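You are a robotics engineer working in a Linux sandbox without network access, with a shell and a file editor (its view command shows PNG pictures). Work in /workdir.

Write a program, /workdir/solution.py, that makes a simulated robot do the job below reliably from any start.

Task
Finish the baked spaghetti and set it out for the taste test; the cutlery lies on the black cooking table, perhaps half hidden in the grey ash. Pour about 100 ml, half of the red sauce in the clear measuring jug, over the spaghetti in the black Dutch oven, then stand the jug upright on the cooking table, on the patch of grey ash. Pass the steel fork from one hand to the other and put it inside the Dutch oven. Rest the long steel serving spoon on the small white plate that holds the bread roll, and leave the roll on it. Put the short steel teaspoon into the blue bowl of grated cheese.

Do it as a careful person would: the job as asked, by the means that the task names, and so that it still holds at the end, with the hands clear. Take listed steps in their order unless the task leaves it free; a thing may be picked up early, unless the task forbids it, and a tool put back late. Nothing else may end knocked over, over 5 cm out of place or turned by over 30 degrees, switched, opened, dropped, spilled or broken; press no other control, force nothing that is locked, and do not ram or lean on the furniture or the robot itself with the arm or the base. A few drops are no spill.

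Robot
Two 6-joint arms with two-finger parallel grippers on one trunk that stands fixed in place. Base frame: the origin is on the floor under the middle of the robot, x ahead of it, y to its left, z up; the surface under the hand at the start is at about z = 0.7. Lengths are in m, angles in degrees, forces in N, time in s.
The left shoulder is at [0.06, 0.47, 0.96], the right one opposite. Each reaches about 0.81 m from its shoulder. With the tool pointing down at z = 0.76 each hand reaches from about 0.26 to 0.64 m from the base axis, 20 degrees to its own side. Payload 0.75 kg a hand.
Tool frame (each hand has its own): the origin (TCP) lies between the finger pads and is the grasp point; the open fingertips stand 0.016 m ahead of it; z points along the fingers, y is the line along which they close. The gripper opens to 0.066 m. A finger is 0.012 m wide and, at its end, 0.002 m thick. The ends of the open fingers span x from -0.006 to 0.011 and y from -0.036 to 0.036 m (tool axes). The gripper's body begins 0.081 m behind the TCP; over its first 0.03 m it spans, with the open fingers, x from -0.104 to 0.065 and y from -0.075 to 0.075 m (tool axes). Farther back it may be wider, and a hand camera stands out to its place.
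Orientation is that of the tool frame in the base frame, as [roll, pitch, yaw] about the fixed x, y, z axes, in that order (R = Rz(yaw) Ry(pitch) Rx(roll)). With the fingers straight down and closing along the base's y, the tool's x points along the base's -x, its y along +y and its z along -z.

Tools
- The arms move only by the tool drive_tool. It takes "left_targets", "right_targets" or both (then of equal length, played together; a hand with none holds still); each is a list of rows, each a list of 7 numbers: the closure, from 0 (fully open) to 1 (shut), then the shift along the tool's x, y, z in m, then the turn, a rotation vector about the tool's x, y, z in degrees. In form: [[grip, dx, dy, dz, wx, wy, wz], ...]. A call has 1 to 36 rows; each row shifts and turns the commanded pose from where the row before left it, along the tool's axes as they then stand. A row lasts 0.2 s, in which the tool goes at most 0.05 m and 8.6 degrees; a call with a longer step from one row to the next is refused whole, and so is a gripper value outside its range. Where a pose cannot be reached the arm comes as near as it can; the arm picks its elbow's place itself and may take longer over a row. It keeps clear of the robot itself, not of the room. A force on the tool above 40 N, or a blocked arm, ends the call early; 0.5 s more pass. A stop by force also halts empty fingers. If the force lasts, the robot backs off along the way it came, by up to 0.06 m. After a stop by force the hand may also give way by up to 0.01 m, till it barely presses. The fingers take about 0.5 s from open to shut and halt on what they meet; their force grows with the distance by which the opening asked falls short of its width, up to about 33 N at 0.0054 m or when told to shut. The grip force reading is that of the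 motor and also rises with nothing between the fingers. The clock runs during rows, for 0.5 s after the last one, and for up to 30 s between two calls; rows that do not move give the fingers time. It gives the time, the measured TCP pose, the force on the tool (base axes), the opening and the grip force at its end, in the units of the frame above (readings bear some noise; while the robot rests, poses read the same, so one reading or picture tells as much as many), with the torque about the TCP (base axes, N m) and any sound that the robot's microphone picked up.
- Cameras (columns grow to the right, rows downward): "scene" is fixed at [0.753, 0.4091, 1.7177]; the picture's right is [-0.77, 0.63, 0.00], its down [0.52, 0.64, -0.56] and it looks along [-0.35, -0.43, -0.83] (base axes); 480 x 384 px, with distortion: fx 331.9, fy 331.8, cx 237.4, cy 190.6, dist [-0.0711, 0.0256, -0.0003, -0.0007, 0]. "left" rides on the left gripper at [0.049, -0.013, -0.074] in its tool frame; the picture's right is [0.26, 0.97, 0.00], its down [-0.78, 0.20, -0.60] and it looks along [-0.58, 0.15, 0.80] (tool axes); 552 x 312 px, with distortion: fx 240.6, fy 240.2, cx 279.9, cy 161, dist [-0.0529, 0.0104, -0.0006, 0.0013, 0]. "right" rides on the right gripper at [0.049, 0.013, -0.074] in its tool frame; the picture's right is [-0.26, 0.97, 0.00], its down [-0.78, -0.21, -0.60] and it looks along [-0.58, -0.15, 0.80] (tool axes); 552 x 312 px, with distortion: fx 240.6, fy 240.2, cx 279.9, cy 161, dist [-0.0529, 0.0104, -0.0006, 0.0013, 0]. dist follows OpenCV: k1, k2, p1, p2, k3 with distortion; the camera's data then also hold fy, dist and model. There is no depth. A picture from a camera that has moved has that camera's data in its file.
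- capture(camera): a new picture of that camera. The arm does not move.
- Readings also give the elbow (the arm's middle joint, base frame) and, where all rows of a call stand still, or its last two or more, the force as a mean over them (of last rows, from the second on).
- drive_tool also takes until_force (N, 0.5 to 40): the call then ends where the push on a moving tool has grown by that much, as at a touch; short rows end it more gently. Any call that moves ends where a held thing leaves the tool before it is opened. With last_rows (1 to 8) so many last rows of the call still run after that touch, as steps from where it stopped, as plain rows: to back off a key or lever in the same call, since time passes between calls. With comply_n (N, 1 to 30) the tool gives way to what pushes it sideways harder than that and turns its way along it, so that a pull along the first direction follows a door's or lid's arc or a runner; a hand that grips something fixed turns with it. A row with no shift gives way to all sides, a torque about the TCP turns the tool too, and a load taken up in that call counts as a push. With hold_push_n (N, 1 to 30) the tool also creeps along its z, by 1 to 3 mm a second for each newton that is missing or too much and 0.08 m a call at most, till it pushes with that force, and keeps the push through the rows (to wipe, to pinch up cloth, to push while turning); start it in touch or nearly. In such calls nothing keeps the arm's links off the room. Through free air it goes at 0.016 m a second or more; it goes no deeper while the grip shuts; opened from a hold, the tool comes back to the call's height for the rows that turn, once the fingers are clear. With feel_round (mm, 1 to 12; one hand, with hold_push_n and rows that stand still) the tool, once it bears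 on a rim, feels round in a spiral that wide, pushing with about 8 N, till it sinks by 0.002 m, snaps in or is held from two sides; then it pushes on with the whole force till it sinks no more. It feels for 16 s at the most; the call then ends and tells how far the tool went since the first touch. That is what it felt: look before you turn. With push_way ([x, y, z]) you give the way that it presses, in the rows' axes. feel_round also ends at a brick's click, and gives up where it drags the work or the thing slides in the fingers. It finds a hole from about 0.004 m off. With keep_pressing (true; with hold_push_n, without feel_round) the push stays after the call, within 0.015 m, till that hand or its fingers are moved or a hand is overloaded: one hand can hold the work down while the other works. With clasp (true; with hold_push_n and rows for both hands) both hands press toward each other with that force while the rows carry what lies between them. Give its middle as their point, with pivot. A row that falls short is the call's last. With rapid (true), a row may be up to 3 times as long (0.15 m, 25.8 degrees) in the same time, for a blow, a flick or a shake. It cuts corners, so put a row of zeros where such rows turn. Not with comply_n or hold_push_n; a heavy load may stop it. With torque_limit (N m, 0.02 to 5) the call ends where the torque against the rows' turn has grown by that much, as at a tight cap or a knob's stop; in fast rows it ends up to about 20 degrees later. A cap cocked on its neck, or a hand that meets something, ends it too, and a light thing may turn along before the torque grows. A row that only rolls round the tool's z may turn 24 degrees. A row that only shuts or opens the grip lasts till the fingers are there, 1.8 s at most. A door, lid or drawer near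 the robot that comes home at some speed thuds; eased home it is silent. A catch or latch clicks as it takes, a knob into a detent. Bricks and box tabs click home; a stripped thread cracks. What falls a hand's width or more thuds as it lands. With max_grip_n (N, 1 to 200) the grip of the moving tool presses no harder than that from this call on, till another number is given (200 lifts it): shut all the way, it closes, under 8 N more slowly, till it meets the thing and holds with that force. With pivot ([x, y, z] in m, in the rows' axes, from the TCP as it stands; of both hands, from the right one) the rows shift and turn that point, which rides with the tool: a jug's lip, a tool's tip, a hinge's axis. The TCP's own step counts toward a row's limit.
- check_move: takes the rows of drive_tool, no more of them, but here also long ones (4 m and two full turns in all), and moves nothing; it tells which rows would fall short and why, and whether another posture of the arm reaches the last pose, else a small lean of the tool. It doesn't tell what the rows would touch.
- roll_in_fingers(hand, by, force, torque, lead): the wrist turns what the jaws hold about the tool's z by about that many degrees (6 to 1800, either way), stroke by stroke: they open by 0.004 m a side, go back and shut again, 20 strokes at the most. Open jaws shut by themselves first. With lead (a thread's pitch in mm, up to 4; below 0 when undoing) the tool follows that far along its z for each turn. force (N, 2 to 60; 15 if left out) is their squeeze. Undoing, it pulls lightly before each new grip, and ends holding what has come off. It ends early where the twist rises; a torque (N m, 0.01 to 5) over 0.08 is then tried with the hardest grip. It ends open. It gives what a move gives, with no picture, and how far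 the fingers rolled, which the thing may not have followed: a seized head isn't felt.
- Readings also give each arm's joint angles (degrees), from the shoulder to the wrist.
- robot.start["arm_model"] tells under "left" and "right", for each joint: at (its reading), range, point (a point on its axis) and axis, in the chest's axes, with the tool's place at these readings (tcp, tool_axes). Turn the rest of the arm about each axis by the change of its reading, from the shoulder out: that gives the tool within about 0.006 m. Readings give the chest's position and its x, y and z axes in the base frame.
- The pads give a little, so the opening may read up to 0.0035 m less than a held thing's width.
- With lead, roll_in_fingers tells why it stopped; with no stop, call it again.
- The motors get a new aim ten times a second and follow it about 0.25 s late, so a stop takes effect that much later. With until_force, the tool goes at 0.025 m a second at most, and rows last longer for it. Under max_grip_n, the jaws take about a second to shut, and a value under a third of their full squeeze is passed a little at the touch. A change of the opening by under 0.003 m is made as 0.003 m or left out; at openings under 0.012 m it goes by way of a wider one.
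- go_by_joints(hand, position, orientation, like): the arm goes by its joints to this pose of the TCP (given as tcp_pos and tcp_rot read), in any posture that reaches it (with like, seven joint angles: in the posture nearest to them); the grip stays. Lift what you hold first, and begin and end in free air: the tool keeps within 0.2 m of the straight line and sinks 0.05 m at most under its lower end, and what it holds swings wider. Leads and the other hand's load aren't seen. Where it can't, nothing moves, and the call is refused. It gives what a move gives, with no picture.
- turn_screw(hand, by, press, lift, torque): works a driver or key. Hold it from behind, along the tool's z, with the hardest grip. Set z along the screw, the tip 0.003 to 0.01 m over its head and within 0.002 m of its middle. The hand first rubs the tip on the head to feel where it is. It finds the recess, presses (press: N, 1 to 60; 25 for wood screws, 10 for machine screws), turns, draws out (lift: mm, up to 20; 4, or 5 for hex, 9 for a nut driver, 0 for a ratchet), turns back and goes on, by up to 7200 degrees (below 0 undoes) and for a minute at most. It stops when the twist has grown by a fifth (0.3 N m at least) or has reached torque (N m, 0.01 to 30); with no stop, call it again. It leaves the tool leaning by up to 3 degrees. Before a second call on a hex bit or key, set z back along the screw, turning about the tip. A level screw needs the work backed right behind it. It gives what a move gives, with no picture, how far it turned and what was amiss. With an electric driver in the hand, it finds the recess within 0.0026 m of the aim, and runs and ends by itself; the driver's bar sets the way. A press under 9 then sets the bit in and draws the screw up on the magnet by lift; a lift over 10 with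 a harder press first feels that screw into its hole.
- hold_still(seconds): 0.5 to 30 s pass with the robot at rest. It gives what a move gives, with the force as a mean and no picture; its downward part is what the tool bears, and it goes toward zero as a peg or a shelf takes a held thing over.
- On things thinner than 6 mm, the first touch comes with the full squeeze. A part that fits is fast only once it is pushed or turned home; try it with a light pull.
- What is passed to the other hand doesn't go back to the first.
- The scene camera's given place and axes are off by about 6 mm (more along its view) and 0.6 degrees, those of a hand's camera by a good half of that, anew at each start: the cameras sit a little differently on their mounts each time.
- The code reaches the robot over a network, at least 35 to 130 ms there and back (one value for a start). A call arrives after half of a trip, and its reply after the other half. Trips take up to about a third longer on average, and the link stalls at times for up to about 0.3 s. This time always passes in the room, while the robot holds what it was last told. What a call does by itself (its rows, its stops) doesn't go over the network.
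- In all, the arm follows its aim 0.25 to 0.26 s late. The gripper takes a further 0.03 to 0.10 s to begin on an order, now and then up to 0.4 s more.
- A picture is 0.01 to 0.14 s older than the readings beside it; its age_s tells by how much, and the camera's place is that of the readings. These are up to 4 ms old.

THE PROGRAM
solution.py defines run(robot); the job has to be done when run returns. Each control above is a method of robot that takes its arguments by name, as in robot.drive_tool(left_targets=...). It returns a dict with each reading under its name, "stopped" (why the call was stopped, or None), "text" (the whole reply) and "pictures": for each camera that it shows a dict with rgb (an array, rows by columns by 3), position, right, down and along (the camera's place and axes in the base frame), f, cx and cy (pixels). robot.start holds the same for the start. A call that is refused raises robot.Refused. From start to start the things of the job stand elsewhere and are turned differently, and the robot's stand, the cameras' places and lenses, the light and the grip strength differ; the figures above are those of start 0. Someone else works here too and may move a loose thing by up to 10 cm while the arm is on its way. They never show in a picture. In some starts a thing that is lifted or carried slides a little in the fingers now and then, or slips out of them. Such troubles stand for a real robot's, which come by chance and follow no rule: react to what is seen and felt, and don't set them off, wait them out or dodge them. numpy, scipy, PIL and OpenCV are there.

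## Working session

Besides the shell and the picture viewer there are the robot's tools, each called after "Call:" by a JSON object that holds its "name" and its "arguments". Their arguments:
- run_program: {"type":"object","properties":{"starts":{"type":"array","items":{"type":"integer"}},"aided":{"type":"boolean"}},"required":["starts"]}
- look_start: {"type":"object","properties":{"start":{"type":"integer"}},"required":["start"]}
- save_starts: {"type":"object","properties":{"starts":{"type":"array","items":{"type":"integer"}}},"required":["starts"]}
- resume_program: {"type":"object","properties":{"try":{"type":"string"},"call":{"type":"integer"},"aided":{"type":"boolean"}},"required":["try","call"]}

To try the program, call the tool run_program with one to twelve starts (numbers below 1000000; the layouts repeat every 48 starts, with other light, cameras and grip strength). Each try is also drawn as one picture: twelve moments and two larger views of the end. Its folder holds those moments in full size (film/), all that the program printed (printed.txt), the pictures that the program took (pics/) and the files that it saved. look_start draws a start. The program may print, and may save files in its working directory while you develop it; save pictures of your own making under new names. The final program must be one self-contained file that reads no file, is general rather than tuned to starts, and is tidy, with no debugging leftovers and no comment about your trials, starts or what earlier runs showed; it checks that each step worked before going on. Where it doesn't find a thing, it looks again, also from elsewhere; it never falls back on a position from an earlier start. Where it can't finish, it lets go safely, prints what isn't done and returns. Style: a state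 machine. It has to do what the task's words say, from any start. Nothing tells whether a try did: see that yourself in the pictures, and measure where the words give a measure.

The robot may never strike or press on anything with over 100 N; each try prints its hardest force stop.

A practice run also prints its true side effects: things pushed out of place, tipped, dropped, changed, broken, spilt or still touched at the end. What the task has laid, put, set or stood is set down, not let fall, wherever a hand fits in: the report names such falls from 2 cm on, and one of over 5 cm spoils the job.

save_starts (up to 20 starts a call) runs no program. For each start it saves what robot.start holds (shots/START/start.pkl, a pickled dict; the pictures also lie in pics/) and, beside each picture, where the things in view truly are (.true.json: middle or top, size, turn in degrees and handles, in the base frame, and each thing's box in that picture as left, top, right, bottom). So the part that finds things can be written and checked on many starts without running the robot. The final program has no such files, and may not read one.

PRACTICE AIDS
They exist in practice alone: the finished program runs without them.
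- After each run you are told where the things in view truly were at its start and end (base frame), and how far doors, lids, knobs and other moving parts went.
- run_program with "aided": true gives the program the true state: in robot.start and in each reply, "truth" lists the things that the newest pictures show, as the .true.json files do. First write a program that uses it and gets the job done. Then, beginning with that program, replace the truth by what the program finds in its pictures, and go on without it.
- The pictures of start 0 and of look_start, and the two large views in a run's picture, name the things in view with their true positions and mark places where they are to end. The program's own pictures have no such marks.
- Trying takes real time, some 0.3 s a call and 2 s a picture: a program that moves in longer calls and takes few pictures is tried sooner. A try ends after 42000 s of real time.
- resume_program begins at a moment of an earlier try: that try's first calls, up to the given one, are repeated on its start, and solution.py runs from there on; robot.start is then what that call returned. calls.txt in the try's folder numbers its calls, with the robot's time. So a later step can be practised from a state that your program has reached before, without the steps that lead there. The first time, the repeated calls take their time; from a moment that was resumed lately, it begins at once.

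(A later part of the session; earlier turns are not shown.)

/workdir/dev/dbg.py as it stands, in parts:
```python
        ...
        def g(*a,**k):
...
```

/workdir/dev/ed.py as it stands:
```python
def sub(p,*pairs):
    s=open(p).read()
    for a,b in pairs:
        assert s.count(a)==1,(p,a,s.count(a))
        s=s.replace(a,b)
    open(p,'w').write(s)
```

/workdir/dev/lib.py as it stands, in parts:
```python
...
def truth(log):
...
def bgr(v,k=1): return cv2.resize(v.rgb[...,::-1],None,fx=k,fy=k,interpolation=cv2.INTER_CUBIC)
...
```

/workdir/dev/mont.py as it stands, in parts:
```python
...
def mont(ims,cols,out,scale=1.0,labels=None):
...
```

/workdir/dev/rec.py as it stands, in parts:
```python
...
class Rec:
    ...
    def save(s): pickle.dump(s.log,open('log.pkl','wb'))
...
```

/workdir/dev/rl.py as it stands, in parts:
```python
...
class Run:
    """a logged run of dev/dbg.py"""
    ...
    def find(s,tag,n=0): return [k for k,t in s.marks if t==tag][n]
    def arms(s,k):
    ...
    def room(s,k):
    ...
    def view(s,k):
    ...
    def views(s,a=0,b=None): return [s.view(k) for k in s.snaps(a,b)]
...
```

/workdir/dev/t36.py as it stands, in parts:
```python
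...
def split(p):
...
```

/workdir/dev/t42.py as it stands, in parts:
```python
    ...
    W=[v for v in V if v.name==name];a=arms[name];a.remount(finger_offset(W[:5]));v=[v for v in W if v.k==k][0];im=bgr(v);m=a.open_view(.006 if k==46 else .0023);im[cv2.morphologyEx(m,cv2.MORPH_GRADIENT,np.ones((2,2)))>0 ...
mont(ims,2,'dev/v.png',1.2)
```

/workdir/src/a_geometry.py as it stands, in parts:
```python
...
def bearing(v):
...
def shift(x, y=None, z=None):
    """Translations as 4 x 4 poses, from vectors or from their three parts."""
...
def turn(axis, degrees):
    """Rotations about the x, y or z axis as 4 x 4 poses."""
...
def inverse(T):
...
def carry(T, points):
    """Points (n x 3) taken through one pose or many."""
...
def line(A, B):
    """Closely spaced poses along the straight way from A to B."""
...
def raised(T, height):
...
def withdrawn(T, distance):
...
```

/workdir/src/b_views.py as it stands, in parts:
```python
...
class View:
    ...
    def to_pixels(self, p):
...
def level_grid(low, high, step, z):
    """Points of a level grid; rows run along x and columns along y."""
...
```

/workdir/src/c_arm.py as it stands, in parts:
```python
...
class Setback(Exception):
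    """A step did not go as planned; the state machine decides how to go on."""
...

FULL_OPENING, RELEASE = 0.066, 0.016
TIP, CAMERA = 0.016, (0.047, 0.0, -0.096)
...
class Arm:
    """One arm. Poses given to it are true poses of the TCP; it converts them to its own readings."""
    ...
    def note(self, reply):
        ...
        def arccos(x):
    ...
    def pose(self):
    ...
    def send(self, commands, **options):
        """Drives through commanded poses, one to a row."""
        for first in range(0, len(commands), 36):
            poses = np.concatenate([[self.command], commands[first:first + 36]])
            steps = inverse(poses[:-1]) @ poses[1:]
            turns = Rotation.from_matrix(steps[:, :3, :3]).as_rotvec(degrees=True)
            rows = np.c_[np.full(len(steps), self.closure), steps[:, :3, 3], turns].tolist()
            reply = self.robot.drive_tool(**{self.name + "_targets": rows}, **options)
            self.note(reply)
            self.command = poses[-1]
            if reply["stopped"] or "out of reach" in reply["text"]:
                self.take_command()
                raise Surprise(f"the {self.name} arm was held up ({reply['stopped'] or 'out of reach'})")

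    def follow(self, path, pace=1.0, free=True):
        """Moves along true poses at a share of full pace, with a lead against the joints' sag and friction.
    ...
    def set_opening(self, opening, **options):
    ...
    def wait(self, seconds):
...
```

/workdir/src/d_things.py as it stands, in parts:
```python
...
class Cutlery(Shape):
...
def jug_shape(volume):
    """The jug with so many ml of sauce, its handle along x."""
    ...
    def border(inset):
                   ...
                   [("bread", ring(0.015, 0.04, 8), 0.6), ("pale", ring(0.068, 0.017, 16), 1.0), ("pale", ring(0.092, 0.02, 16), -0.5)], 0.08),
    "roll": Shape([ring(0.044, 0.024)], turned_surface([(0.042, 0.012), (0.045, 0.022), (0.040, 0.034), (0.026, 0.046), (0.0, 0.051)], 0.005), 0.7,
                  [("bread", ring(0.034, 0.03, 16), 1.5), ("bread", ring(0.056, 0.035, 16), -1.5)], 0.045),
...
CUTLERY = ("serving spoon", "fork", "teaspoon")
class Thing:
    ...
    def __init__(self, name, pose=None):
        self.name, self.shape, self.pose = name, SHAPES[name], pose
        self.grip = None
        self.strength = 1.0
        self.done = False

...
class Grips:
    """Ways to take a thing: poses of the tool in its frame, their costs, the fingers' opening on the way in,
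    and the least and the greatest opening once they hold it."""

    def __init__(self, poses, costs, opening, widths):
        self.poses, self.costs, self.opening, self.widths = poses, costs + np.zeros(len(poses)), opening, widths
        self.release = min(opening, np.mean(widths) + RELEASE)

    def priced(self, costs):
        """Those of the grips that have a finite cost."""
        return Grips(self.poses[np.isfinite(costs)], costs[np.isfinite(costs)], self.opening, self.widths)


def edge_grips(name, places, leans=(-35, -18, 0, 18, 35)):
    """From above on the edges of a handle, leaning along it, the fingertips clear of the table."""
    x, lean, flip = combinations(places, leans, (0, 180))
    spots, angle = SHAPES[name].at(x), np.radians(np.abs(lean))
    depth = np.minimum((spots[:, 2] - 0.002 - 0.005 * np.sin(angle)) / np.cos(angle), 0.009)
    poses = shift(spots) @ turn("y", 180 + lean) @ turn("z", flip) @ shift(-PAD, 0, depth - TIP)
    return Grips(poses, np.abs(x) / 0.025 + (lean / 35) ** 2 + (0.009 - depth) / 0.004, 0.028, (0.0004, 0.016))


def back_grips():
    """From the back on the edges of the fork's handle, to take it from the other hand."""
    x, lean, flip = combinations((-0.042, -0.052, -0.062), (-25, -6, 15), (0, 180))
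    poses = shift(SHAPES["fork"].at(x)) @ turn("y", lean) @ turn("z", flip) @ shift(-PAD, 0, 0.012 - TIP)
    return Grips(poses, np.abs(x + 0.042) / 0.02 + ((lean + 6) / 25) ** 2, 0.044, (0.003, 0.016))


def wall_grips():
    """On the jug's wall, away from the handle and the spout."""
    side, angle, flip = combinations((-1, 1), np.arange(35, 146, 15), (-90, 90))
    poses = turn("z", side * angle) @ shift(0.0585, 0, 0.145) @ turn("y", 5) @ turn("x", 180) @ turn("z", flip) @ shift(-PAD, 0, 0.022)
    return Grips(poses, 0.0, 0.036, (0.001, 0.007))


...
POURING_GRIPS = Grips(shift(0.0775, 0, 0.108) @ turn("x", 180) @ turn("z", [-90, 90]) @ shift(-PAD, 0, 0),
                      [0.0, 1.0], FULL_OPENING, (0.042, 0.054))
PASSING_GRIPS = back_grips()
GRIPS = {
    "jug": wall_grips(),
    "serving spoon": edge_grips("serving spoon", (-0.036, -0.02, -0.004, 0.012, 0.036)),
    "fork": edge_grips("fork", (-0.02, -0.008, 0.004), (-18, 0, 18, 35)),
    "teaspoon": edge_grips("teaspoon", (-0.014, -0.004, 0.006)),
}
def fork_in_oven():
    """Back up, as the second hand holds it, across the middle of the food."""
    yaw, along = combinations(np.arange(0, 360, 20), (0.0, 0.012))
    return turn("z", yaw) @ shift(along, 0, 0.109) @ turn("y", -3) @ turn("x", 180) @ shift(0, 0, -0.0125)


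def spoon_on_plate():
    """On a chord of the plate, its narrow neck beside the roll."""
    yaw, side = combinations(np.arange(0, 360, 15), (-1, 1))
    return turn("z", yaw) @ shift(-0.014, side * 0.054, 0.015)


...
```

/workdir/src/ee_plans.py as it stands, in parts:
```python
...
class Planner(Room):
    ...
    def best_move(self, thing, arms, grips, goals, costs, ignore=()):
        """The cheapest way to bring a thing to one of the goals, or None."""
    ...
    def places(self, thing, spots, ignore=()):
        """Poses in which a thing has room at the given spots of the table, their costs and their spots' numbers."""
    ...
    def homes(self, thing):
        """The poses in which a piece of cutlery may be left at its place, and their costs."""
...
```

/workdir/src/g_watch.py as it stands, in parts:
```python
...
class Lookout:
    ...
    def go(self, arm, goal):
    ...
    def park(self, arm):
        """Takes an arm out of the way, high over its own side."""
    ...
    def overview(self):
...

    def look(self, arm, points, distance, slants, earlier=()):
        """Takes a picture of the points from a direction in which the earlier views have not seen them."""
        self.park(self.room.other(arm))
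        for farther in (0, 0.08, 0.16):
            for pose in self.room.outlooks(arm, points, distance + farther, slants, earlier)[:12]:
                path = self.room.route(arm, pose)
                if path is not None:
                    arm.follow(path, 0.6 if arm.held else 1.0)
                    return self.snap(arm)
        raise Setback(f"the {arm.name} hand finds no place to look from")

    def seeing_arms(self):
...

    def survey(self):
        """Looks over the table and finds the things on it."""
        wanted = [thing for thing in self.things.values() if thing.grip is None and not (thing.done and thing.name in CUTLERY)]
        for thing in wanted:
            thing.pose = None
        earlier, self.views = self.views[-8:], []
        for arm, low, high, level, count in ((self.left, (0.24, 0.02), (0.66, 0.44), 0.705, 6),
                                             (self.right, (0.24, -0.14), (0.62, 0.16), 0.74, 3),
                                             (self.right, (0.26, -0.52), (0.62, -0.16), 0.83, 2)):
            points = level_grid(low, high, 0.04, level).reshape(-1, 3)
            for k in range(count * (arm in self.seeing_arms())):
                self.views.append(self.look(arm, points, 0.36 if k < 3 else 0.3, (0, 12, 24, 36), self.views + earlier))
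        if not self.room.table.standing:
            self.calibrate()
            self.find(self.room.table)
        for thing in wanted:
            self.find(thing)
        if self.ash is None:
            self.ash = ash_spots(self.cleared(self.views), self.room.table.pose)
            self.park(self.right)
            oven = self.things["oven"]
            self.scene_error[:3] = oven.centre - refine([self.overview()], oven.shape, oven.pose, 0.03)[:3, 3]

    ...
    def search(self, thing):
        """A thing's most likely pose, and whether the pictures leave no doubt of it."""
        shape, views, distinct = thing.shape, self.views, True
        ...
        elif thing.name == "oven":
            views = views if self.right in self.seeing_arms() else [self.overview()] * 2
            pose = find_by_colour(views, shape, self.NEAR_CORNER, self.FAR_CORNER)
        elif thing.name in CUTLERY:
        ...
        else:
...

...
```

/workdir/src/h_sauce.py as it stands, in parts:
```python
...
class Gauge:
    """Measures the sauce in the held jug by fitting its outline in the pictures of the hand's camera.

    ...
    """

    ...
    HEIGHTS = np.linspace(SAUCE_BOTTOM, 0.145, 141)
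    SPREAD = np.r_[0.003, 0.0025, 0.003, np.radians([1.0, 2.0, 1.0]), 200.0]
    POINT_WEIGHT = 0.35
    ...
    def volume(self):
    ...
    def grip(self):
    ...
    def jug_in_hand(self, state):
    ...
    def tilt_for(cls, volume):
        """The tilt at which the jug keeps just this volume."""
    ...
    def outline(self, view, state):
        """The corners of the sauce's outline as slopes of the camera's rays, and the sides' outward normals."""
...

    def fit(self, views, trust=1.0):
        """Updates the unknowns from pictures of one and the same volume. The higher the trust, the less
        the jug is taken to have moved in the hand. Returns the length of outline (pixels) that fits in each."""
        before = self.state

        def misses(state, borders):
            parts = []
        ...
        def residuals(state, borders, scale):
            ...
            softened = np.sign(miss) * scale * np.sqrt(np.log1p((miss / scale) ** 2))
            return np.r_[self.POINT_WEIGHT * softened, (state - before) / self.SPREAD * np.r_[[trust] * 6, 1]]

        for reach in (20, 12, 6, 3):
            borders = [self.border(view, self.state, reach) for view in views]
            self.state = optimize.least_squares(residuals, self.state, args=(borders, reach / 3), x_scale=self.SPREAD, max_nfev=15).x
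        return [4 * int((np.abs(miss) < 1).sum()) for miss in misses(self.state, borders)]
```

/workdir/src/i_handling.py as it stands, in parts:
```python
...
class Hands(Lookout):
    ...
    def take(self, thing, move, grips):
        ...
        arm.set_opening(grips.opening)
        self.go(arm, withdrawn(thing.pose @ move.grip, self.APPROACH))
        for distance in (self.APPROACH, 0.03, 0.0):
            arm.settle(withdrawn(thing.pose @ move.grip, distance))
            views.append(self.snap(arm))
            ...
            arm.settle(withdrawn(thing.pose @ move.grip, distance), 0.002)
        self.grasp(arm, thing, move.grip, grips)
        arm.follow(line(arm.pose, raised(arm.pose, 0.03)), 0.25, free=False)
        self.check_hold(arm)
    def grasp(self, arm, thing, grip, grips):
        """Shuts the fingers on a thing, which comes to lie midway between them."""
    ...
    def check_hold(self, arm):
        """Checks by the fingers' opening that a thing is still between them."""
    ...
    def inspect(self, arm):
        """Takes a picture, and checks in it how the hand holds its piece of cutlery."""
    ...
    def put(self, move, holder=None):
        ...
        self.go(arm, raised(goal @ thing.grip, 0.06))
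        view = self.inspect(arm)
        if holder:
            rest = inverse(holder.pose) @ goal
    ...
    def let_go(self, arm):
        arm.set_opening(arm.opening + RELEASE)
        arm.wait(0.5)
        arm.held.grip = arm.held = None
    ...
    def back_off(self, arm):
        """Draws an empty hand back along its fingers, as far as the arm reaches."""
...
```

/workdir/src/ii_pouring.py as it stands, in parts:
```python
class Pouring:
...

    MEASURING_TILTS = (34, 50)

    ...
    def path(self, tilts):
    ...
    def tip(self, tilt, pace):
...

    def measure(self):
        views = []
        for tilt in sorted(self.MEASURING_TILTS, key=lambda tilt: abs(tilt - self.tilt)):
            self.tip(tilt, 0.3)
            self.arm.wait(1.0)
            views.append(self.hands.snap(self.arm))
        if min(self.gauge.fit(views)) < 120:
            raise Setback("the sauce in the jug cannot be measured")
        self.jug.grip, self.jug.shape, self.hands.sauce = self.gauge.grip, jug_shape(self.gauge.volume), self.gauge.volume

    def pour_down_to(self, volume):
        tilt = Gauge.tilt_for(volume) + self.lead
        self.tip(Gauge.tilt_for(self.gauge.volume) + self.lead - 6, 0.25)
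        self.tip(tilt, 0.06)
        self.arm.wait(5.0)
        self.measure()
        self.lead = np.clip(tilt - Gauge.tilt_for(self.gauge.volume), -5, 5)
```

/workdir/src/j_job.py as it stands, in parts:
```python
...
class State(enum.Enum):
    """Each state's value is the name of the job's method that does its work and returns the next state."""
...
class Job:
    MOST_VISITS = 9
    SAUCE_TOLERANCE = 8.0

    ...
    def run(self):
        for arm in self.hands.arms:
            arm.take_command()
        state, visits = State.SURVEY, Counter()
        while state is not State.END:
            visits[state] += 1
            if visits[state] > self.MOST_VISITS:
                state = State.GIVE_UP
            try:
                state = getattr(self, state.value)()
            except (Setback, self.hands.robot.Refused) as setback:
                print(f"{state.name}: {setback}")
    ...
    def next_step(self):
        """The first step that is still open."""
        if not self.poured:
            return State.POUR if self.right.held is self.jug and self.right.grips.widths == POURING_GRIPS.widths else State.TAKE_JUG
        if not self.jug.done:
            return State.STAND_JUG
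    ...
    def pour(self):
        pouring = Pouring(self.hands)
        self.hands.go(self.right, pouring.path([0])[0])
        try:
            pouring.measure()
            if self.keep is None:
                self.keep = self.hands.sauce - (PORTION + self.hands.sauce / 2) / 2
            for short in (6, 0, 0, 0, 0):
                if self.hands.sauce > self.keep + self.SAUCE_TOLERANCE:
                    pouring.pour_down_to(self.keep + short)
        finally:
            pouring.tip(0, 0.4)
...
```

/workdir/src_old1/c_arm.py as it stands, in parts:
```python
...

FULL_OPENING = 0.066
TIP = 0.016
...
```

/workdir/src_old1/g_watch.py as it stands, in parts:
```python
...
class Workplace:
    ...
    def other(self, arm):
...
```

Call:
{"name": "run_program", "arguments": {"starts": [0,3], "aided": true}}

```text
start 0: the program ran to its end; ended at 492 s after 320 calls; force stops 0; side effects: none; picture: runs/018_start0/film.png
truly, at the start (base frame, m): measuring jug middle [0.263, -0.01, 0.772], turned -81.0 degrees; dutch oven middle [0.361, -0.349, 0.777], turned -74.0 degrees; cooking table coal spot top [0.4, 0.18, 0.7], turned -90.0 degrees; fork middle [0.284, 0.351, 0.711], turned -3.0 degrees; serving spoon middle [0.362, 0.163, 0.711], turned 14.0 degrees; bread plate middle [0.48, 0.0, 0.71], turned -90.0 degrees; teaspoon middle [0.28, 0.265, 0.707], turned 0.0 degrees; parmesan bowl middle [0.511, 0.356, 0.728], turned -50.0 degrees; cheesy meatball middle [0.332, -0.217, 0.799]; plain meatball middle [0.3, -0.227, 0.791]; cheesy meatball middle [0.276, -0.257, 0.801]; baked spaghetti serving middle [0.336, -0.24, 0.769]; baked spaghetti serving middle [0.394, -0.243, 0.767]; cheesy meatball middle [0.25, -0.279, 0.792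]; baked spaghetti serving middle [0.288, -0.26, 0.768]; wire bail middle [0.453, -0.326, 0.835], turned to -0.0 degrees (shut 0.0, open 90.0)
truly, at the end (base frame, m): measuring jug middle [0.263, -0.01, 0.772], turned -81.0 degrees; dutch oven middle [0.361, -0.349, 0.777], turned -74.0 degrees; cooking table coal spot top [0.4, 0.18, 0.7], turned -90.0 degrees; fork middle [0.284, 0.351, 0.711], turned -3.0 degrees; serving spoon middle [0.358, 0.163, 0.711], turned 14.0 degrees; bread plate middle [0.48, 0.0, 0.71], turned -90.0 degrees; teaspoon middle [0.282, 0.263, 0.707], turned 2.0 degrees; parmesan bowl middle [0.511, 0.356, 0.728], turned -50.0 degrees; cheesy meatball middle [0.324, -0.46, 0.787]; cheesy meatball middle [0.241, -0.396, 0.786]; plain meatball middle [0.391, -0.468, 0.787]; baked spaghetti serving middle [0.325, -0.449, 0.766]; wire bail middle [0.453, -0.326, 0.835], turned to -0.0 degrees (shut 0.0, open 90.0); baked spaghetti serving middle [0.329, -0.381, 0.77]; baked spaghetti serving middle [0.259, -0.382, 0.768]; baked spaghetti serving middle [0.392, -0.385, 0.767]
truly, parts that move: wire bail turns from 0 (shut) to 90 (open) degrees: -0 at the start, -0 to -0 on the way, -0 at the end
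serv 0.004 w 9.9 -2(2) 0(2) 17(17) 16(18) 17(18) 17(18)
serv 0.016 w 8.5 -2(3) -2(3) 0(2) 18(20) 19(20) 20(21)
serv 0.028 w 7.1 0(0) 0(0) 0(0) -2(0) 0(0) 0(0)
serv 0.04 w 9.5 0(5) 0(5) 0(5) -2(5) 0(5) 0(5)
teas 0.006 w 5.4 -3(6) 0(5) 0(5) 0(5) -3(5) -3(5)
teas -0.014 w 6.8 0(5) -3(5) 0(5) 0(5) 0(5) 3(5)
teas 0.016 w 5.1 0(6) -3(5) 0(5) 0(5) -3(5) 0(5)
fork 0.004 0 no
fork -0.008 0 no
fork -0.02 0 no

start 3: the program ran to its end; ended at 379 s after 219 calls; force stops 0; side effects: none; picture: runs/018_start3/film.png
truly, at the start (base frame, m): measuring jug middle [0.315, -0.03, 0.772], turned 180.0 degrees; dutch oven middle [0.452, -0.331, 0.777], turned 165.0 degrees; cooking table coal spot top [0.45, 0.18, 0.7], turned -90.0 degrees; fork middle [0.425, 0.31, 0.711], turned 85.0 degrees; serving spoon middle [0.41, 0.11, 0.711], turned 0.0 degrees; bread plate middle [0.53, 0.0, 0.71], turned -90.0 degrees; teaspoon middle [0.303, 0.242, 0.707], turned 30.0 degrees; parmesan bowl middle [0.531, 0.299, 0.728], turned -92.0 degrees; cheesy meatball middle [0.376, -0.242, 0.787]; cheesy meatball middle [0.473, -0.204, 0.786]; baked spaghetti serving middle [0.385, -0.249, 0.766]; plain meatball middle [0.334, -0.296, 0.787]; baked spaghetti serving middle [0.476, -0.227, 0.768]; baked spaghetti serving middle [0.441, -0.288, 0.77]; baked spaghetti serving middle [0.344, -0.328, 0.765]; bread roll middle [0.53, 0.0, 0.73]
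truly, at the end (base frame, m): measuring jug middle [0.315, -0.03, 0.772], turned 180.0 degrees; dutch oven middle [0.452, -0.331, 0.777], turned 165.0 degrees; cooking table coal spot top [0.45, 0.18, 0.7], turned -90.0 degrees; fork middle [0.425, 0.31, 0.711], turned 85.0 degrees; serving spoon middle [0.409, 0.114, 0.711], turned -2.0 degrees; bread plate middle [0.53, 0.0, 0.71], turned -90.0 degrees; parmesan bowl middle [0.531, 0.299, 0.728], turned -92.0 degrees; wire bail middle [0.425, -0.422, 0.835], turned to -0.0 degrees (shut 0.0, open 90.0); cheesy meatball middle [0.368, -0.426, 0.79]; baked spaghetti serving middle [0.37, -0.405, 0.763]; plain meatball middle [0.334, -0.296, 0.787]; baked spaghetti serving middle [0.426, -0.437, 0.768]; baked spaghetti serving middle [0.344, -0.328, 0.765]; baked spaghetti serving middle [0.405, -0.339, 0.767]; baked spaghetti serving middle [0.48, -0.439, 0.769]; baked spaghetti serving middle [0.463, -0.374, 0.77]
truly, parts that move: wire bail turns from 0 (shut) to 90 (open) degrees: -0 at the start, -0 to -0 on the way, -0 at the end
serv 0.004 w 9.9 0(1) 0(1) 17(18) 17(18) 17(19) 17(19)
serv 0.016 w 8.7 -2(3) -2(3) 0(3) 20(21) 22(22) 22(22)
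serv 0.028 w 8.7 0(6) 0(6) 0(6) 0(6) 0(6) 20(21)
serv 0.04 w 8.7 0(9) 0(9) 0(9) 0(9) 0(9) -2(9)
Traceback (most recent call last):
  File "solution.py", line 2071, in run
    t=tr(name);T.pose=lying(*t['centre'][:2],t['yaw'])
                             ~^^^^^^^^^^
TypeError: 'NoneType' object is not subscriptable
```

```bash
cd /workdir; export OMP_NUM_THREADS=1 OPENBLAS_NUM_THREADS=1; cat runs/016_start3/printed.txt | head -5; cat dev/t37.py; python3 - <<'E'
import sys; sys.path.insert(0,'dev')
from rl import *
R=Run('016_start3');ims=[]
for n in (0,1):
  a,b=R.find('>pour',n),R.find('>recover') if n==0 else R.find('<pour')
  V=R.views(a,b);P=R.room(a);g=Gauge(P.things['jug'].grip,R.log[a][2]['sauce'])
  for i in range(0,len(V),2):
    r=g.fit(V[i:i+2]);print(n,i,r,np.r_[g.state[:3]*1e3,np.degrees(g.state[3:6]),g.volume],[round(np.degrees(np.arccos((v.true_tool@g.jug_in_hand(g.state))[2,2])),1) for v in V[i:i+2]],[v.located for v in V[i:i+2]])
    for v in V[i:i+2]:
        im=bgr(v);c,_=g.outline(v,g.state);u=v.to_pixels(np.c_[c,np.ones(len(c))]);cv2.polylines(im,[u.astype(np.int32)],True,(0,255,0),1);ims.append(im)
mont(ims,3,'dev/v.png')
E
```

```text
POUR: the sauce in the jug cannot be measured
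LAY_SPOON: the plate is not where it was
SURVEY: the left hand finds no place to look from
LAY_SPOON: the left arm has no free way
LAY_SPOON: the left arm has no free way
from pl import *
for run in sys.argv[1:]:
    log,arms,V=pour_views(run);x,P=true_in_hand(V);U=np.r_[[1e3]*3,[57.3]*3]
    g=Gauge(POURING_GRIPS.poses[0],200);g.state[2]=.004;g.state[3]=-.03
    n=g.fit(P[:2]);print('true',x[:6]*U,'fit',g.state[:6]*U,round(g.volume),n)
    for v in P[2:-3]:
        n=g.fit([v],5);t=np.degrees(np.arccos((v.true_tool@inverse(g.grip))[2,2]));print(f"{v.jug['tilt']}/{t:.0f}:{g.volume:.0f}({Gauge.tilt_for(g.volume)-t:.1f})",end=' ')
    n=g.fit(P[-3:-1],2);print('\nafter',g.state[:6]*U,round(g.volume),n)
0 0 [264, 284] [ -0.6   4.5   4.4  -0.4  -0.1  -0.  196.8] [np.float64(33.7), np.float64(50.0)] [True, True]
0 2 [88, 96] [ -8.3   8.    5.8  -1.2   3.6   0.  179.3] [np.float64(50.5), np.float64(34.8)] [True, True]
1 0 [252, 228] [ 0.1 -0.1  1.9 -1.5 -0.3 -0.  75.6] [np.float64(35.9), np.float64(51.4)] [True, True]
```

View /workdir/dev/v.png

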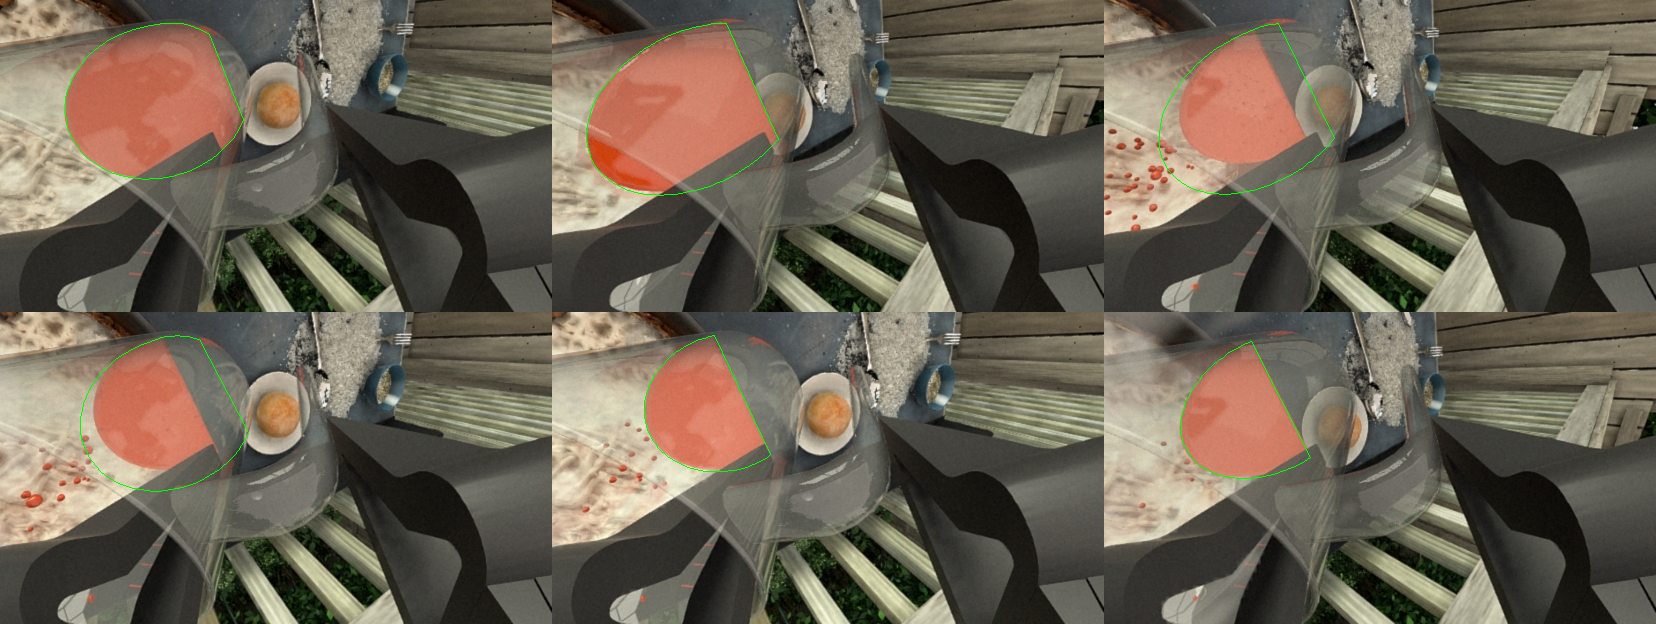

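```bash
cd /workdir && export OMP_NUM_THREADS=1 OPENBLAS_NUM_THREADS=1; python3 - <<'E'
import sys; sys.path.insert(0,'dev')
from rl import *
print([(v,round(Gauge.tilt_for(v),1)) for v in (200,160,140,120,104,90,76)])
for run in ('016_start3','016_start0','016_start23'):
  R=Run(run);a=R.find('>pour');P=R.room(a);arm=P.right;g=Gauge(P.things['jug'].grip,200);V=[];print(run)
  for k in range(a+1,a+40):
    n,arg,r=R.log[k]
    if n=='mark':break
    if n=='capture':
        v=R.view(k);V.append(v)
        if len(V)%2==0:
            if len(V)>2: g.state[-1]=100
            f=g.fit(V[-2:]);print('   fit',f,np.r_[g.state[:3]*1e3,np.degrees(g.state[3:6]),g.volume],[(round(float(np.degrees(np.arccos((v.true_tool@g.jug_in_hand(g.state))[2,2]))),1),v.truth['measuring jug']['tilt'],v.located) for v in V[-2:]])
        arm.error_weights=np.linalg.lstsq(np.vstack([v.basis*1e3,np.eye(v.basis.shape[1])]),np.r_[v.error*1e3,arm.error_weights],rcond=None)[0]
        continue
    arm.note(r)
    if n=='drive_tool': print('  ',len(arg['right_targets']),round(float(np.degrees(np.arccos((arm.pose@inverse(g.grip))[2,2]))),1),r['right_gripper_width'],round(r['clock'],1),end=';')
E
```

```text
[(200, 66.1), (160, 68.4), (140, 69.6), (120, 70.9), (104, 72.0), (90, 73.1), (76, 74.1)]
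016_start3
   31 0.1 0.0475 155.1;   21 33.4 0.0475 159.9;   12 49.6 0.0475 165.7;   fit [264, 284] [ -0.6   4.5   4.4  -0.4  -0.1  -0.  196.8] [(33.7, 37, True), (50.0, 53, True)]
   9 60.0 0.0475 171.1;   36 72.0 0.0475 179.0;   15 49.8 0.0471 188.3;   11 34.0 0.0471 193.7;   fit [240, 268] [-0.6  4.2  6.6 -1.8 -0.4 -0.  75. ] [(51.2, 53, True), (35.2, 37, True)]
   16 2.1 0.0471 200.7;016_start0
   36 0.7 0.0479 135.2;   18 0.2 0.0476 139.4;   21 33.6 0.0476 144.3;   11 49.7 0.0476 149.5;   fit [380, 408] [  0.3   0.3   2.3  -0.3  -0.9  -0.  212. ] [(34.2, 34, True), (50.1, 50, True)]
   9 59.3 0.0476 154.7;   35 71.1 0.0476 162.3;   14 49.7 0.0476 171.4;   11 34.0 0.0476 176.5;   fit [352, 352] [ -0.   -0.2   3.1  -0.7  -0.7  -0.  131.9] [(50.0, 50, True), (34.3, 34, True)]
   23 65.2 0.0476 184.5;   23 72.8 0.0476 189.7;   15 49.7 0.0476 199.0;   11 34.3 0.0476 204.3;   fit [328, 328] [ -0.3  -0.6   3.7  -0.7  -0.6  -0.  111.8] [(49.6, 49, True), (34.3, 34, True)]
   17 0.7 0.0476 210.9;016_start23
   33 0.7 0.0475 118.6;   21 33.1 0.0475 123.3;   12 49.3 0.0475 128.7;   fit [400, 388] [  0.1   1.2   4.   -1.6  -1.   -0.  210.3] [(34.5, 35, True), (51.0, 51, True)]
   8 59.1 0.0475 133.4;   36 71.1 0.0475 141.2;   14 49.7 0.0474 150.1;   11 33.9 0.0474 155.0;   fit [344, 336] [ -0.1   1.    4.6  -2.   -0.8  -0.  126.2] [(50.2, 50, True), (34.3, 34, True)]
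   23 65.4 0.0474 162.8;   22 72.6 0.0474 167.7;   15 50.0 0.0474 176.8;   11 34.0 0.0474 181.9;   fit [344, 356] [ -0.1   0.2   5.5  -2.4  -0.9  -0.  110.8] [(50.4, 50, True), (34.3, 34, True)]
   17 0.5 0.0474 188.4;
```

```bash
cd /workdir && export OMP_NUM_THREADS=1 OPENBLAS_NUM_THREADS=1; cat dev/pl.py; python3 - <<'E'
import sys; sys.path.insert(0,'dev')
from rl import *
for run in ('016_start3','016_start0','016_start23'):
  R=Run(run);print(run,[np.round((inverse(a.mount)@Arm(R.rb,a.name).mount)[:3,3]*1e3,1) for a in R.arms(R.find('>pour'))[0]])
  for v in R.views(R.find('>take_jug'),R.find('>stand_jug'))[:7]:
    t=v.truth.get('measuring jug');T=v.true_tool
    if t: print(v.k,v.located,np.r_[v.error[:3]*1e3,np.degrees(v.error[3:])],'tooltilt %.1f'%np.degrees(np.arccos(-T[2,2])),t['tilt'],'c',carry(inverse(T),[t['centre']])[0]*1e3,'h',carry(inverse(T),t['handles'])[0]*1e3)
E
```

```text
from lib import *
def pour_views(run):
    f=f'/workdir/dev/e_{run}.pkl'
    if not os.path.exists(f):
        log,arms,V,M=load_views(run);pickle.dump([(v.k,v.name,v.error,v.located) for v in V],open(f,'wb'))
    log,arms,V,M=load_views(run,False)
    for v,(k,n,e,l) in zip(V,pickle.load(open(f,'rb'))): v.place(e);v.located=l
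    out=[]
    for v in V:
        t=[t for t in v.truth or [] if t['name']=='measuring jug'];v.jug=t[0] if t else None
    return log,arms,V
def true_in_hand(V):
    """in-hand pose and frame offset from the truth"""
    P=[v for v in V if v.name=='right' and v.jug and v.jug['tilt']>20]
    base=inverse(POURING_GRIPS.poses[0])@shift(0,0,.1)
    def pose(x): return nudged(base,x[:6])@shift(0,0,-.1)
    def res(x):
        r=[]
        for v in P:
            J=v.true_tool@pose(x);c=carry(J,[[.015,0,.0725]])[0]+x[6:]
            r+=list((c-v.jug['centre'])/.001)+[(np.degrees(np.arccos(J[2,2]))-v.jug['tilt'])/.5,wrap(bearing(J[:3,0])-v.jug['yaw'])/2*np.cos(np.radians(v.jug['tilt']))]
        return np.r_[r,x/np.r_[[.005]*3,[.05]*3,[.01,.01,.002]]]
    x=optimize.least_squares(res,np.zeros(9),x_scale=.01,loss='soft_l1').x
    return x,P
016_start3 [array([-0.4,  0.9,  0.7]), array([-2.5,  2.3, -1.3])]
45 True [ 2.  -3.9 -1.3 -0.1  1.7  2.5] tooltilt 0.1 0 c [  2.7 -62.1 110.6] h [  3.7  17.9 102.7]
51 True [ 1.9 -3.8 -0.9 -0.1  1.7  2.4] tooltilt 0.3 0 c [  2.8 -61.9  66.6] h [ 1.2 18.1 58.5]
56 True [ 1.6 -3.6 -0.6 -0.3  1.6  2.2] tooltilt 0.2 0 c [  4.4 -61.4  37.2] h [ 3.2 18.5 28.9]
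69 True [ 0.5 -2.4  0.5  1.6 -0.7  2.4] tooltilt 33.4 37 c [  2.3 -58.3  41.7] h [ 5.4 21.6 28.4]
72 True [ 2.1 -2.5  1.3  1.9 -1.6  1.7] tooltilt 49.6 53 c [  2.7 -58.2  41.8] h [ 6.4 21.1 28.6]
78 True [ 1.8 -2.   1.5  1.8 -1.7  1.7] tooltilt 49.3 53 c [  2.6 -58.1  41.7] h [ 5.7 21.3 28.1]
81 True [ 1.3 -1.9  1.3  1.5 -0.7  2.5] tooltilt 33.4 37 c [  3.3 -58.8  41.6] h [ 6.1 20.5 29.2]
016_start0 [array([ 0.4, -0.4, -3. ]), array([ 0.9,  1.1, -4.7])]
43 True [-1.4 -2.8 -1.9 -1.7 -1.1 -3. ] tooltilt 0.3 0 c [  6.6 -61.9 109.6] h [  6.9  19.2 102.1]
50 True [-1.8 -3.1 -2.1 -1.6 -1.1 -2.8] tooltilt 0.2 0 c [  7.2 -63.5  65.5] h [ 4.9 17.5 57.3]
53 False [-2.  -3.1 -1.9 -1.5 -1.  -2.7] tooltilt 0.4 0 c [  8.3 -64.3  34.9] h [ 8.9 16.8 27.5]
66 True [-5.7 -1.7 -5.3 -2.2  2.3 -2.4] tooltilt 33.9 34 c [ -1.6 -61.8  34. ] h [ 0.1 18.6 27.8]
69 True [-7.1  0.1 -5.8 -2.2  3.6 -1.1] tooltilt 49.7 50 c [ -1.3 -61.9  34.9] h [ 0.8 18.3 27.4]
75 True [-7.3 -0.  -5.2 -2.4  3.5 -1.1] tooltilt 49.4 50 c [ -1.5 -62.3  34.7] h [ 0.1 18.4 27.5]
78 True [-5.5 -1.6 -4.9 -2.4  2.4 -2.4] tooltilt 33.7 34 c [ -1.7 -61.7  34.7] h [ 0.  18.3 26.7]
016_start23 [array([-2.1,  0.2, -2.3]), array([ 6.6,  2.5, -8.9])]
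38 True [-5.1 -2.  -1.8 -1.3  0.2 -2.2] tooltilt 0.2 0 c [  2.7 -69.4 110.7] h [-12.9   9.1 102.8]
42 True [-5.8 -1.7 -1.7 -1.3  0.1 -2.2] tooltilt 0.3 0 c [  7.1 -71.7  66.4] h [ 5.5  8.3 58. ]
46 True [-6.1 -2.4 -0.7 -1.5  0.3 -2.2] tooltilt 0.2 0 c [  6.8 -72.9  36.8] h [ 6.4  7.1 29.1]
60 True [-7.3  2.7 -4.4 -1.4  3.  -1.6] tooltilt 33.0 35 c [ -3.3 -62.2  34.4] h [-3.7 17.6 25.4]
63 True [-7.7  4.4 -4.7 -0.9  3.6 -0.7] tooltilt 49.4 51 c [ -3.3 -61.5  34.1] h [-3.6 18.6 24.6]
69 True [-7.7  3.6 -5.2 -1.   3.5 -0.7] tooltilt 48.2 50 c [ -3.5 -61.4  33.8] h [-3.7 19.1 24.8]
72 True [-6.6  2.8 -4.8 -1.4  3.  -1.6] tooltilt 32.3 34 c [ -2.8 -62.4  34.2] h [-3.2 17.2 24.2]
```

```bash
cd /workdir && python3 - <<'E'
import sys; sys.path.insert(0,'dev')
from ed import sub
sub('src/c_arm.py',('FULL_OPENING, RELEASE = 0.066, 0.016','FULL_OPENING = 0.066'))
sub('src/d_things.py',('''    """Ways to take a thing: poses of the tool in its frame, their costs, the fingers' opening on the way in,
    and the least and the greatest opening once they hold it."""

    def __init__(self, poses, costs, opening, widths):
        self.poses, self.costs, self.opening, self.widths = poses, costs + np.zeros(len(poses)), opening, widths
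        self.release = min(opening, np.mean(widths) + RELEASE)
''','''    """Ways to take a thing: poses of the tool in its frame, their costs, the fingers' opening on the way in
    and on the way out, and the least and the greatest opening while they hold it."""

    def __init__(self, poses, costs, opening, release, widths):
        self.poses, self.costs = poses, costs + np.zeros(len(poses))
        self.opening, self.release, self.widths = opening, release, widths
'''),('self.opening, self.widths)\n','self.opening, self.release, self.widths)\n'),
('''def edge_grips(name, places, leans=(-35, -18, 0, 18, 35)):
    """From above on the edges of a handle, leaning along it, the fingertips clear of the table."""''',
'''def edge_grips(name, places, leans=(-35, -18, 0, 18, 35)):
    """From above on the edges of a handle, leaning along it, the fingertips clear of the table.
    The first of the places is the best; farther from its point of balance a piece may swing in the fingers."""'''),
('np.abs(x) / 0.025 + (lean / 35) ** 2 + (0.009 - depth) / 0.004, 0.028, (0.0004, 0.016))','np.abs(x - places[0]) / 0.02 + (lean / 35) ** 2 + (0.009 - depth) / 0.004, 0.028, 0.018, (0.0004, 0.016))'),
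('0.044, (0.003, 0.016))','0.044, 0.022, (0.003, 0.016))'),
('0.036, (0.001, 0.007))','0.036, 0.020, (0.001, 0.007))'),
('[0.0, 1.0], FULL_OPENING, (0.042, 0.054))','[0.0, 1.0], FULL_OPENING, 0.064, (0.042, 0.054))'),
('(-0.036, -0.02, -0.004, 0.012, 0.036)','(0.026, 0.036, 0.012, 0.0)'),
('(-0.02, -0.008, 0.004), (-18','(0.004, -0.008, -0.02), (-18'),
('(-0.014, -0.004, 0.006)','(0.006, -0.004, -0.014)'),
('''shift(along, 0, 0.109) @ turn("y", -3) @''','''shift(along, 0, 0.103) @ turn("y", 4) @'''),
('''"""Back up, as the second hand holds it, across the middle of the food."""''','''"""Back up, as the second hand holds it, across the middle of the food, which its tines touch first."""'''),
('shift(-0.014, side * 0.054, 0.015)','shift(-0.026, side * 0.056, 0.013) @ turn("y", -3)'),
('[(0.042, 0.012), (0.045, 0.022), (0.040, 0.034), (0.026, 0.046), (0.0, 0.051)]','[(0.037, 0.012), (0.039, 0.022), (0.035, 0.034), (0.024, 0.046), (0.0, 0.053)]'),
('''        self.strength = 1.0
''','''        self.strength, self.misses = 1.0, 0
'''))
sub('src/h_sauce.py',('np.radians([1.0, 2.0, 1.0])','np.radians([2.0, 2.0, 1.0])'),
('''    def fit(self, views, trust=1.0):
        """Updates the unknowns from pictures of one and the same volume. The higher the trust, the less
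        the jug is taken to have moved in the hand. Returns the length of outline (pixels) that fits in each."""
        before = self.state

''','''    def fit(self, views, volume):
        """The unknowns that suit pictures of the sauce, from a guess at its volume,
        and the least length of outline (pixels) that fits in one of them."""
'''),
('(state - before) / self.SPREAD * np.r_[[trust] * 6, 1]]','(state - self.state) / self.SPREAD]'),
('''        for reach in (20, 12, 6, 3):
            borders = [self.border(view, self.state, reach) for view in views]
            self.state = optimize.least_squares(residuals, self.state, args=(borders, reach / 3), x_scale=self.SPREAD, max_nfev=15).x
        return [4 * int((np.abs(miss) < 1).sum()) for miss in misses(self.state, borders)]''',
'''        state = np.r_[self.state[:6], volume]
        for reach in (20, 12, 6, 3):
            borders = [self.border(view, state, reach) for view in views]
            state = optimize.least_squares(residuals, state, args=(borders, reach / 3), x_scale=self.SPREAD, max_nfev=15).x
        return state, min(4 * (np.abs(miss) < 1).sum() for miss in misses(state, borders))

    def read(self, views):
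        """Measures the sauce in pictures of one and the same volume; tells whether they showed it well enough."""
        state, length = max((self.fit(views, self.volume * share) for share in (1.3, 1.0, 0.75, 0.5)), key=lambda fit: fit[1])
        if length >= 120:
            self.state = state
        return length >= 120'''))
s=open('src/ii_pouring.py').read();a=s.index('    def measure(')
s=s[:a]+'''    def measure(self):
        for tilts in self.MEASURING_TILTS:
            views = []
            for tilt in sorted(tilts, key=lambda tilt: abs(tilt - self.tilt)):
                self.tip(tilt, 0.3)
                self.arm.wait(1.0)
                views.append(self.hands.snap(self.arm))
            if self.gauge.read(views):
                self.jug.grip, self.jug.shape, self.hands.sauce = self.gauge.grip, jug_shape(self.gauge.volume), self.gauge.volume
                return
        raise Setback("the sauce in the jug cannot be measured")

    def pour_off(self, amount):
        """Pours so many ml, and learns by how much the tilt has to lead the computed one."""
        tilt = Gauge.tilt_for(self.gauge.volume - amount) + self.lead
        self.tip(Gauge.tilt_for(self.gauge.volume) + self.lead - 6, 0.25)
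        self.tip(tilt, 0.06)
        self.arm.wait(5.0)
        self.measure()
        self.lead = np.clip(tilt - Gauge.tilt_for(self.gauge.volume), -10, 10)
'''
open('src/ii_pouring.py','w').write(s.replace('MEASURING_TILTS = (34, 50)','MEASURING_TILTS = ((34, 50), (42, 54), (28, 46))'))
sub('src/j_job.py',('''            for short in (6, 0, 0, 0, 0):
                if self.hands.sauce > self.keep + self.SAUCE_TOLERANCE:
                    pouring.pour_down_to(self.keep + short)
''','''            for share in (0.45, 0.85, 1, 1, 1, 1):
                if self.hands.sauce > self.keep + self.SAUCE_TOLERANCE:
                    pouring.pour_off(share * (self.hands.sauce - self.keep))
'''),('SAUCE_TOLERANCE = 8.0','SAUCE_TOLERANCE = 6.0'),
('''        self.hands.go(self.right, pouring.path([0])[0])
''','''        self.hands.go(self.right, pouring.path([0])[0])
        self.hands.glance()
'''),
('''        """The first step that is still open."""
''','''        """The first step that is still open."""
        if any(thing.pose is None for thing in self.things.values()):
            return State.SURVEY
'''),
('''        for arm in self.hands.arms:
            if arm.held:
                self.hands.check_hold(arm)
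        for arm in self.hands.arms:
            if not arm.held and arm.pose[2, 3] < 1.0:
                self.hands.back_off(arm)
        holding = any(arm.held for arm in self.hands.arms)
''','''        for arm in self.hands.arms:
            if arm.held:
                self.hands.check_hold(arm)
        for arm in self.hands.arms:
            if not arm.held and arm.pose[2, 3] < 1.0:
                self.hands.back_off(arm)
        for arm in sorted(self.hands.arms, key=lambda arm: arm.held is not None):
            self.hands.park(arm)
        holding = any(arm.held for arm in self.hands.arms)
'''))
sub('src/i_handling.py',('''        arm.set_opening(arm.opening + RELEASE)
''','''        arm.set_opening(arm.grips.release)
'''),('''        self.go(arm, withdrawn(thing.pose @ move.grip, self.APPROACH))
        for''','''        self.go(arm, withdrawn(thing.pose @ move.grip, self.APPROACH))
        self.glance()
        for'''),('''        view = self.inspect(arm)
        if holder''','''        self.glance()
        view = self.inspect(arm)
        if holder'''),
('''        self.grasp(arm, thing, move.grip, grips)
        arm.follow(line(arm.pose, raised(arm.pose, 0.03))''','''        self.grasp(arm, thing, move.grip, grips)
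        arm.follow(line(arm.pose, raised(arm.pose, 0.03))'''))
s=open('src/g_watch.py').read()
a=s.index('    def survey(');b=s.index('        if not self.room.table.standing:')
s=s[:a]+'''    def survey(self):
        """Looks over the table and finds the things on it."""
        wanted = [thing for thing in self.things.values() if thing.grip is None and not (thing.done and thing.name in CUTLERY)]
        for thing in wanted:
            thing.pose = None
        earlier, self.views = self.views[-8:], []
        for arm in self.arms:
            if not arm.held:
                arm.set_opening(FULL_OPENING)
        for arm, low, high, level, count in ((self.left, (0.24, 0.02), (0.66, 0.44), 0.705, 6),
                                             (self.right, (0.24, -0.14), (0.62, 0.16), 0.74, 3),
                                             (self.right, (0.26, -0.52), (0.62, -0.16), 0.83, 2)):
            points = level_grid(low, high, 0.04, level).reshape(-1, 3)
            arm = arm if arm in self.seeing_arms() else self.room.other(arm)
            for k in range(count):
                self.views.append(self.look(arm, points, 0.36 if k < 3 else 0.3, (0, 12, 24, 36, 48), self.views + earlier))
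'''+s[b:]
s=s.replace('''            views = views if self.right in self.seeing_arms() else [self.overview()] * 2
''','').replace('''    def look(self, arm,''','''    def glance(self):
        self.overview()

    def look(self, arm,''')
open('src/g_watch.py','w').write(s)
E
cat > dev/dbg.py <<'E'
import time,traceback
def run(robot):
    robot=Rec(robot);job=Job(robot);W=job.hands;robot.marks=[];t0=time.time()
    def mark(tag):
        robot.log.append(('mark',{},dict(tag=tag,things={k:(None if t.pose is None else t.pose.copy(),None if t.grip is None else t.grip.copy(),t.done) for k,t in W.things.items()},
            held=[a.held and a.held.name for a in W.arms],pose=[a.pose for a in W.arms],mount=[a.mount for a in W.arms],w=[a.error_weights for a in W.arms],table=W.room.table.pose,ash=W.ash,sauce=W.sauce,
            scene=W.scene_error.copy(),strength={k:t.strength for k,t in W.things.items()})))
    def hook(o,n):
        f=getattr(o,n)
        def g(*a,**k):
            mark('>'+n)
            r=f(*a,**k);mark('<'+n);return r
        setattr(o,n,g)
    for s in State:
        if s.value: hook(job,s.value)
    for n in ('take','put','grasp','let_go','glance'): hook(W,n)
    snap=W.snap
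    def snap2(arm):
        v=snap(arm);robot.log[-1][2]['placed']=(v.error.copy(),v.located,arm.mount.copy(),arm.mask_margin,arm.held and (arm.held.name,arm.held.grip.copy()));return v
    W.snap=snap2
    try: job.run()
    except Exception: print(traceback.format_exc()[-900:])
    finally:
        print(' '.join(''.join(w[:2] for w in r['tag'][1:].split('_')) for n,a,r in robot.log if n=='mark' and r['tag'][0]=='>' and r['tag'][1:] in [s.value for s in State]),f'left {W.sauce:.0f} keep {job.keep or 0:.0f} real {time.time()-t0:.0f}')
        robot.save()
E
dev/build.sh dev/rec.py dev/dbg.py; grep -n RELEASE src/*.py; export OMP_NUM_THREADS=1 OPENBLAS_NUM_THREADS=1; python3 - <<'E'
import sys; sys.path.insert(0,'dev')
from rl import *
for run in ('016_start3','016_start0','016_start23'):
  R=Run(run);a=R.find('>pour');P=R.room(a);g=Gauge(P.things['jug'].grip,200);V=R.views(a,R.find('>stand_jug'))
  for i in range(0,len(V),2):
    t=time.time();f=g.read(V[i:i+2]);print(f,np.r_[g.state[:3]*1e3,np.degrees(g.state[3:6]),g.volume],[(round(float(np.degrees(np.arccos((v.true_tool@g.jug_in_hand(g.state))[2,2]))),1),v.truth['measuring jug']['tilt']) for v in V[i:i+2]],round(time.time()-t,1))
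  P=R.room(R.find('>take_fork'));T=P.things['serving spoon'];m=P.best_move(T,P.arms,GRIPS[T.name],*P.homes(T));print(m and (m.cost,m.arm.name,m.grip[:3,3]*1e3,m.grip[:3,2],bearing(m.goal[:3,0])))
E
python3 dev/t30.py 0 3 18 36 | cut -c1-250
```

```text
2105 solution.py
True [ -0.6   4.4   4.4  -0.5  -0.1   0.  196.8] [(33.9, 37), (50.1, 53)] 1.5
True [-0.3  3.   6.5 -3.4 -0.4 -0.  74.6] [(52.7, 53), (36.8, 37)] 1.6
True [-0.2  1.5  7.7 -4.4 -0.4 -0.  75.5] [(38.5, 38), (53.9, 53)] 0.8
(np.float64(7.7817044337293115), 'left', array([-6.1, -0. , 19.3]), array([ 0.6,  0. , -0.8]), np.float64(-30.00000000000003))
True [  0.3   0.3   2.4  -0.4  -0.9   0.  212.2] [(34.3, 34), (50.1, 50)] 0.9
True [ -0.   -0.4   3.2  -0.8  -0.7  -0.  132.1] [(50.1, 50), (34.4, 34)] 1.2
True [ -0.3  -0.6   3.8  -0.7  -0.6  -0.  111.9] [(49.6, 49), (34.4, 34)] 0.8
(np.float64(7.519149698906226), 'left', array([-6.1, -0. , 19.3]), array([ 0.6,  0. , -0.8]), np.float64(15.000000000000002))
True [  0.    1.    4.2  -1.8  -1.    0.  210.6] [(34.7, 35), (51.2, 51)] 1.0
True [ -0.1   0.8   4.8  -2.1  -0.8  -0.  126.5] [(50.3, 50), (34.4, 34)] 1.5
True [ -0.1  -0.    5.6  -2.5  -0.9  -0.  110.9] [(50.6, 50), (34.5, 34)] 1.1
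(np.float64(6.050270472021211), 'left', array([-6.1, -0. , 19.3]), array([ 0.6,  0. , -0.8]), np.float64(-59.99999999999999))
 0 [2 3] pour2f0b270 mid:r0 aside ser:l0 ash8 cov0.94 fork1h4z0.94 ser:l6 tea:l1 16s
 3 [2 4] pour3f0b280 mid:r0 aside for:l3 ash5 cov1.00 fork0h4z0.94 ser:l6 tea:l1 14s
18 [1 4] pour3f0b290 mid:r0 aside ser:l4 ash16 cov0.76 fork0h4z0.98 ser:l6 tea:l2 13s
36 [2 3] prejug:l2 pour2f0b290 mid:r0 aside ser:l1 ash10 cov0.96 fork0h4z0.94 ser:l5 tea:l1 12s
```

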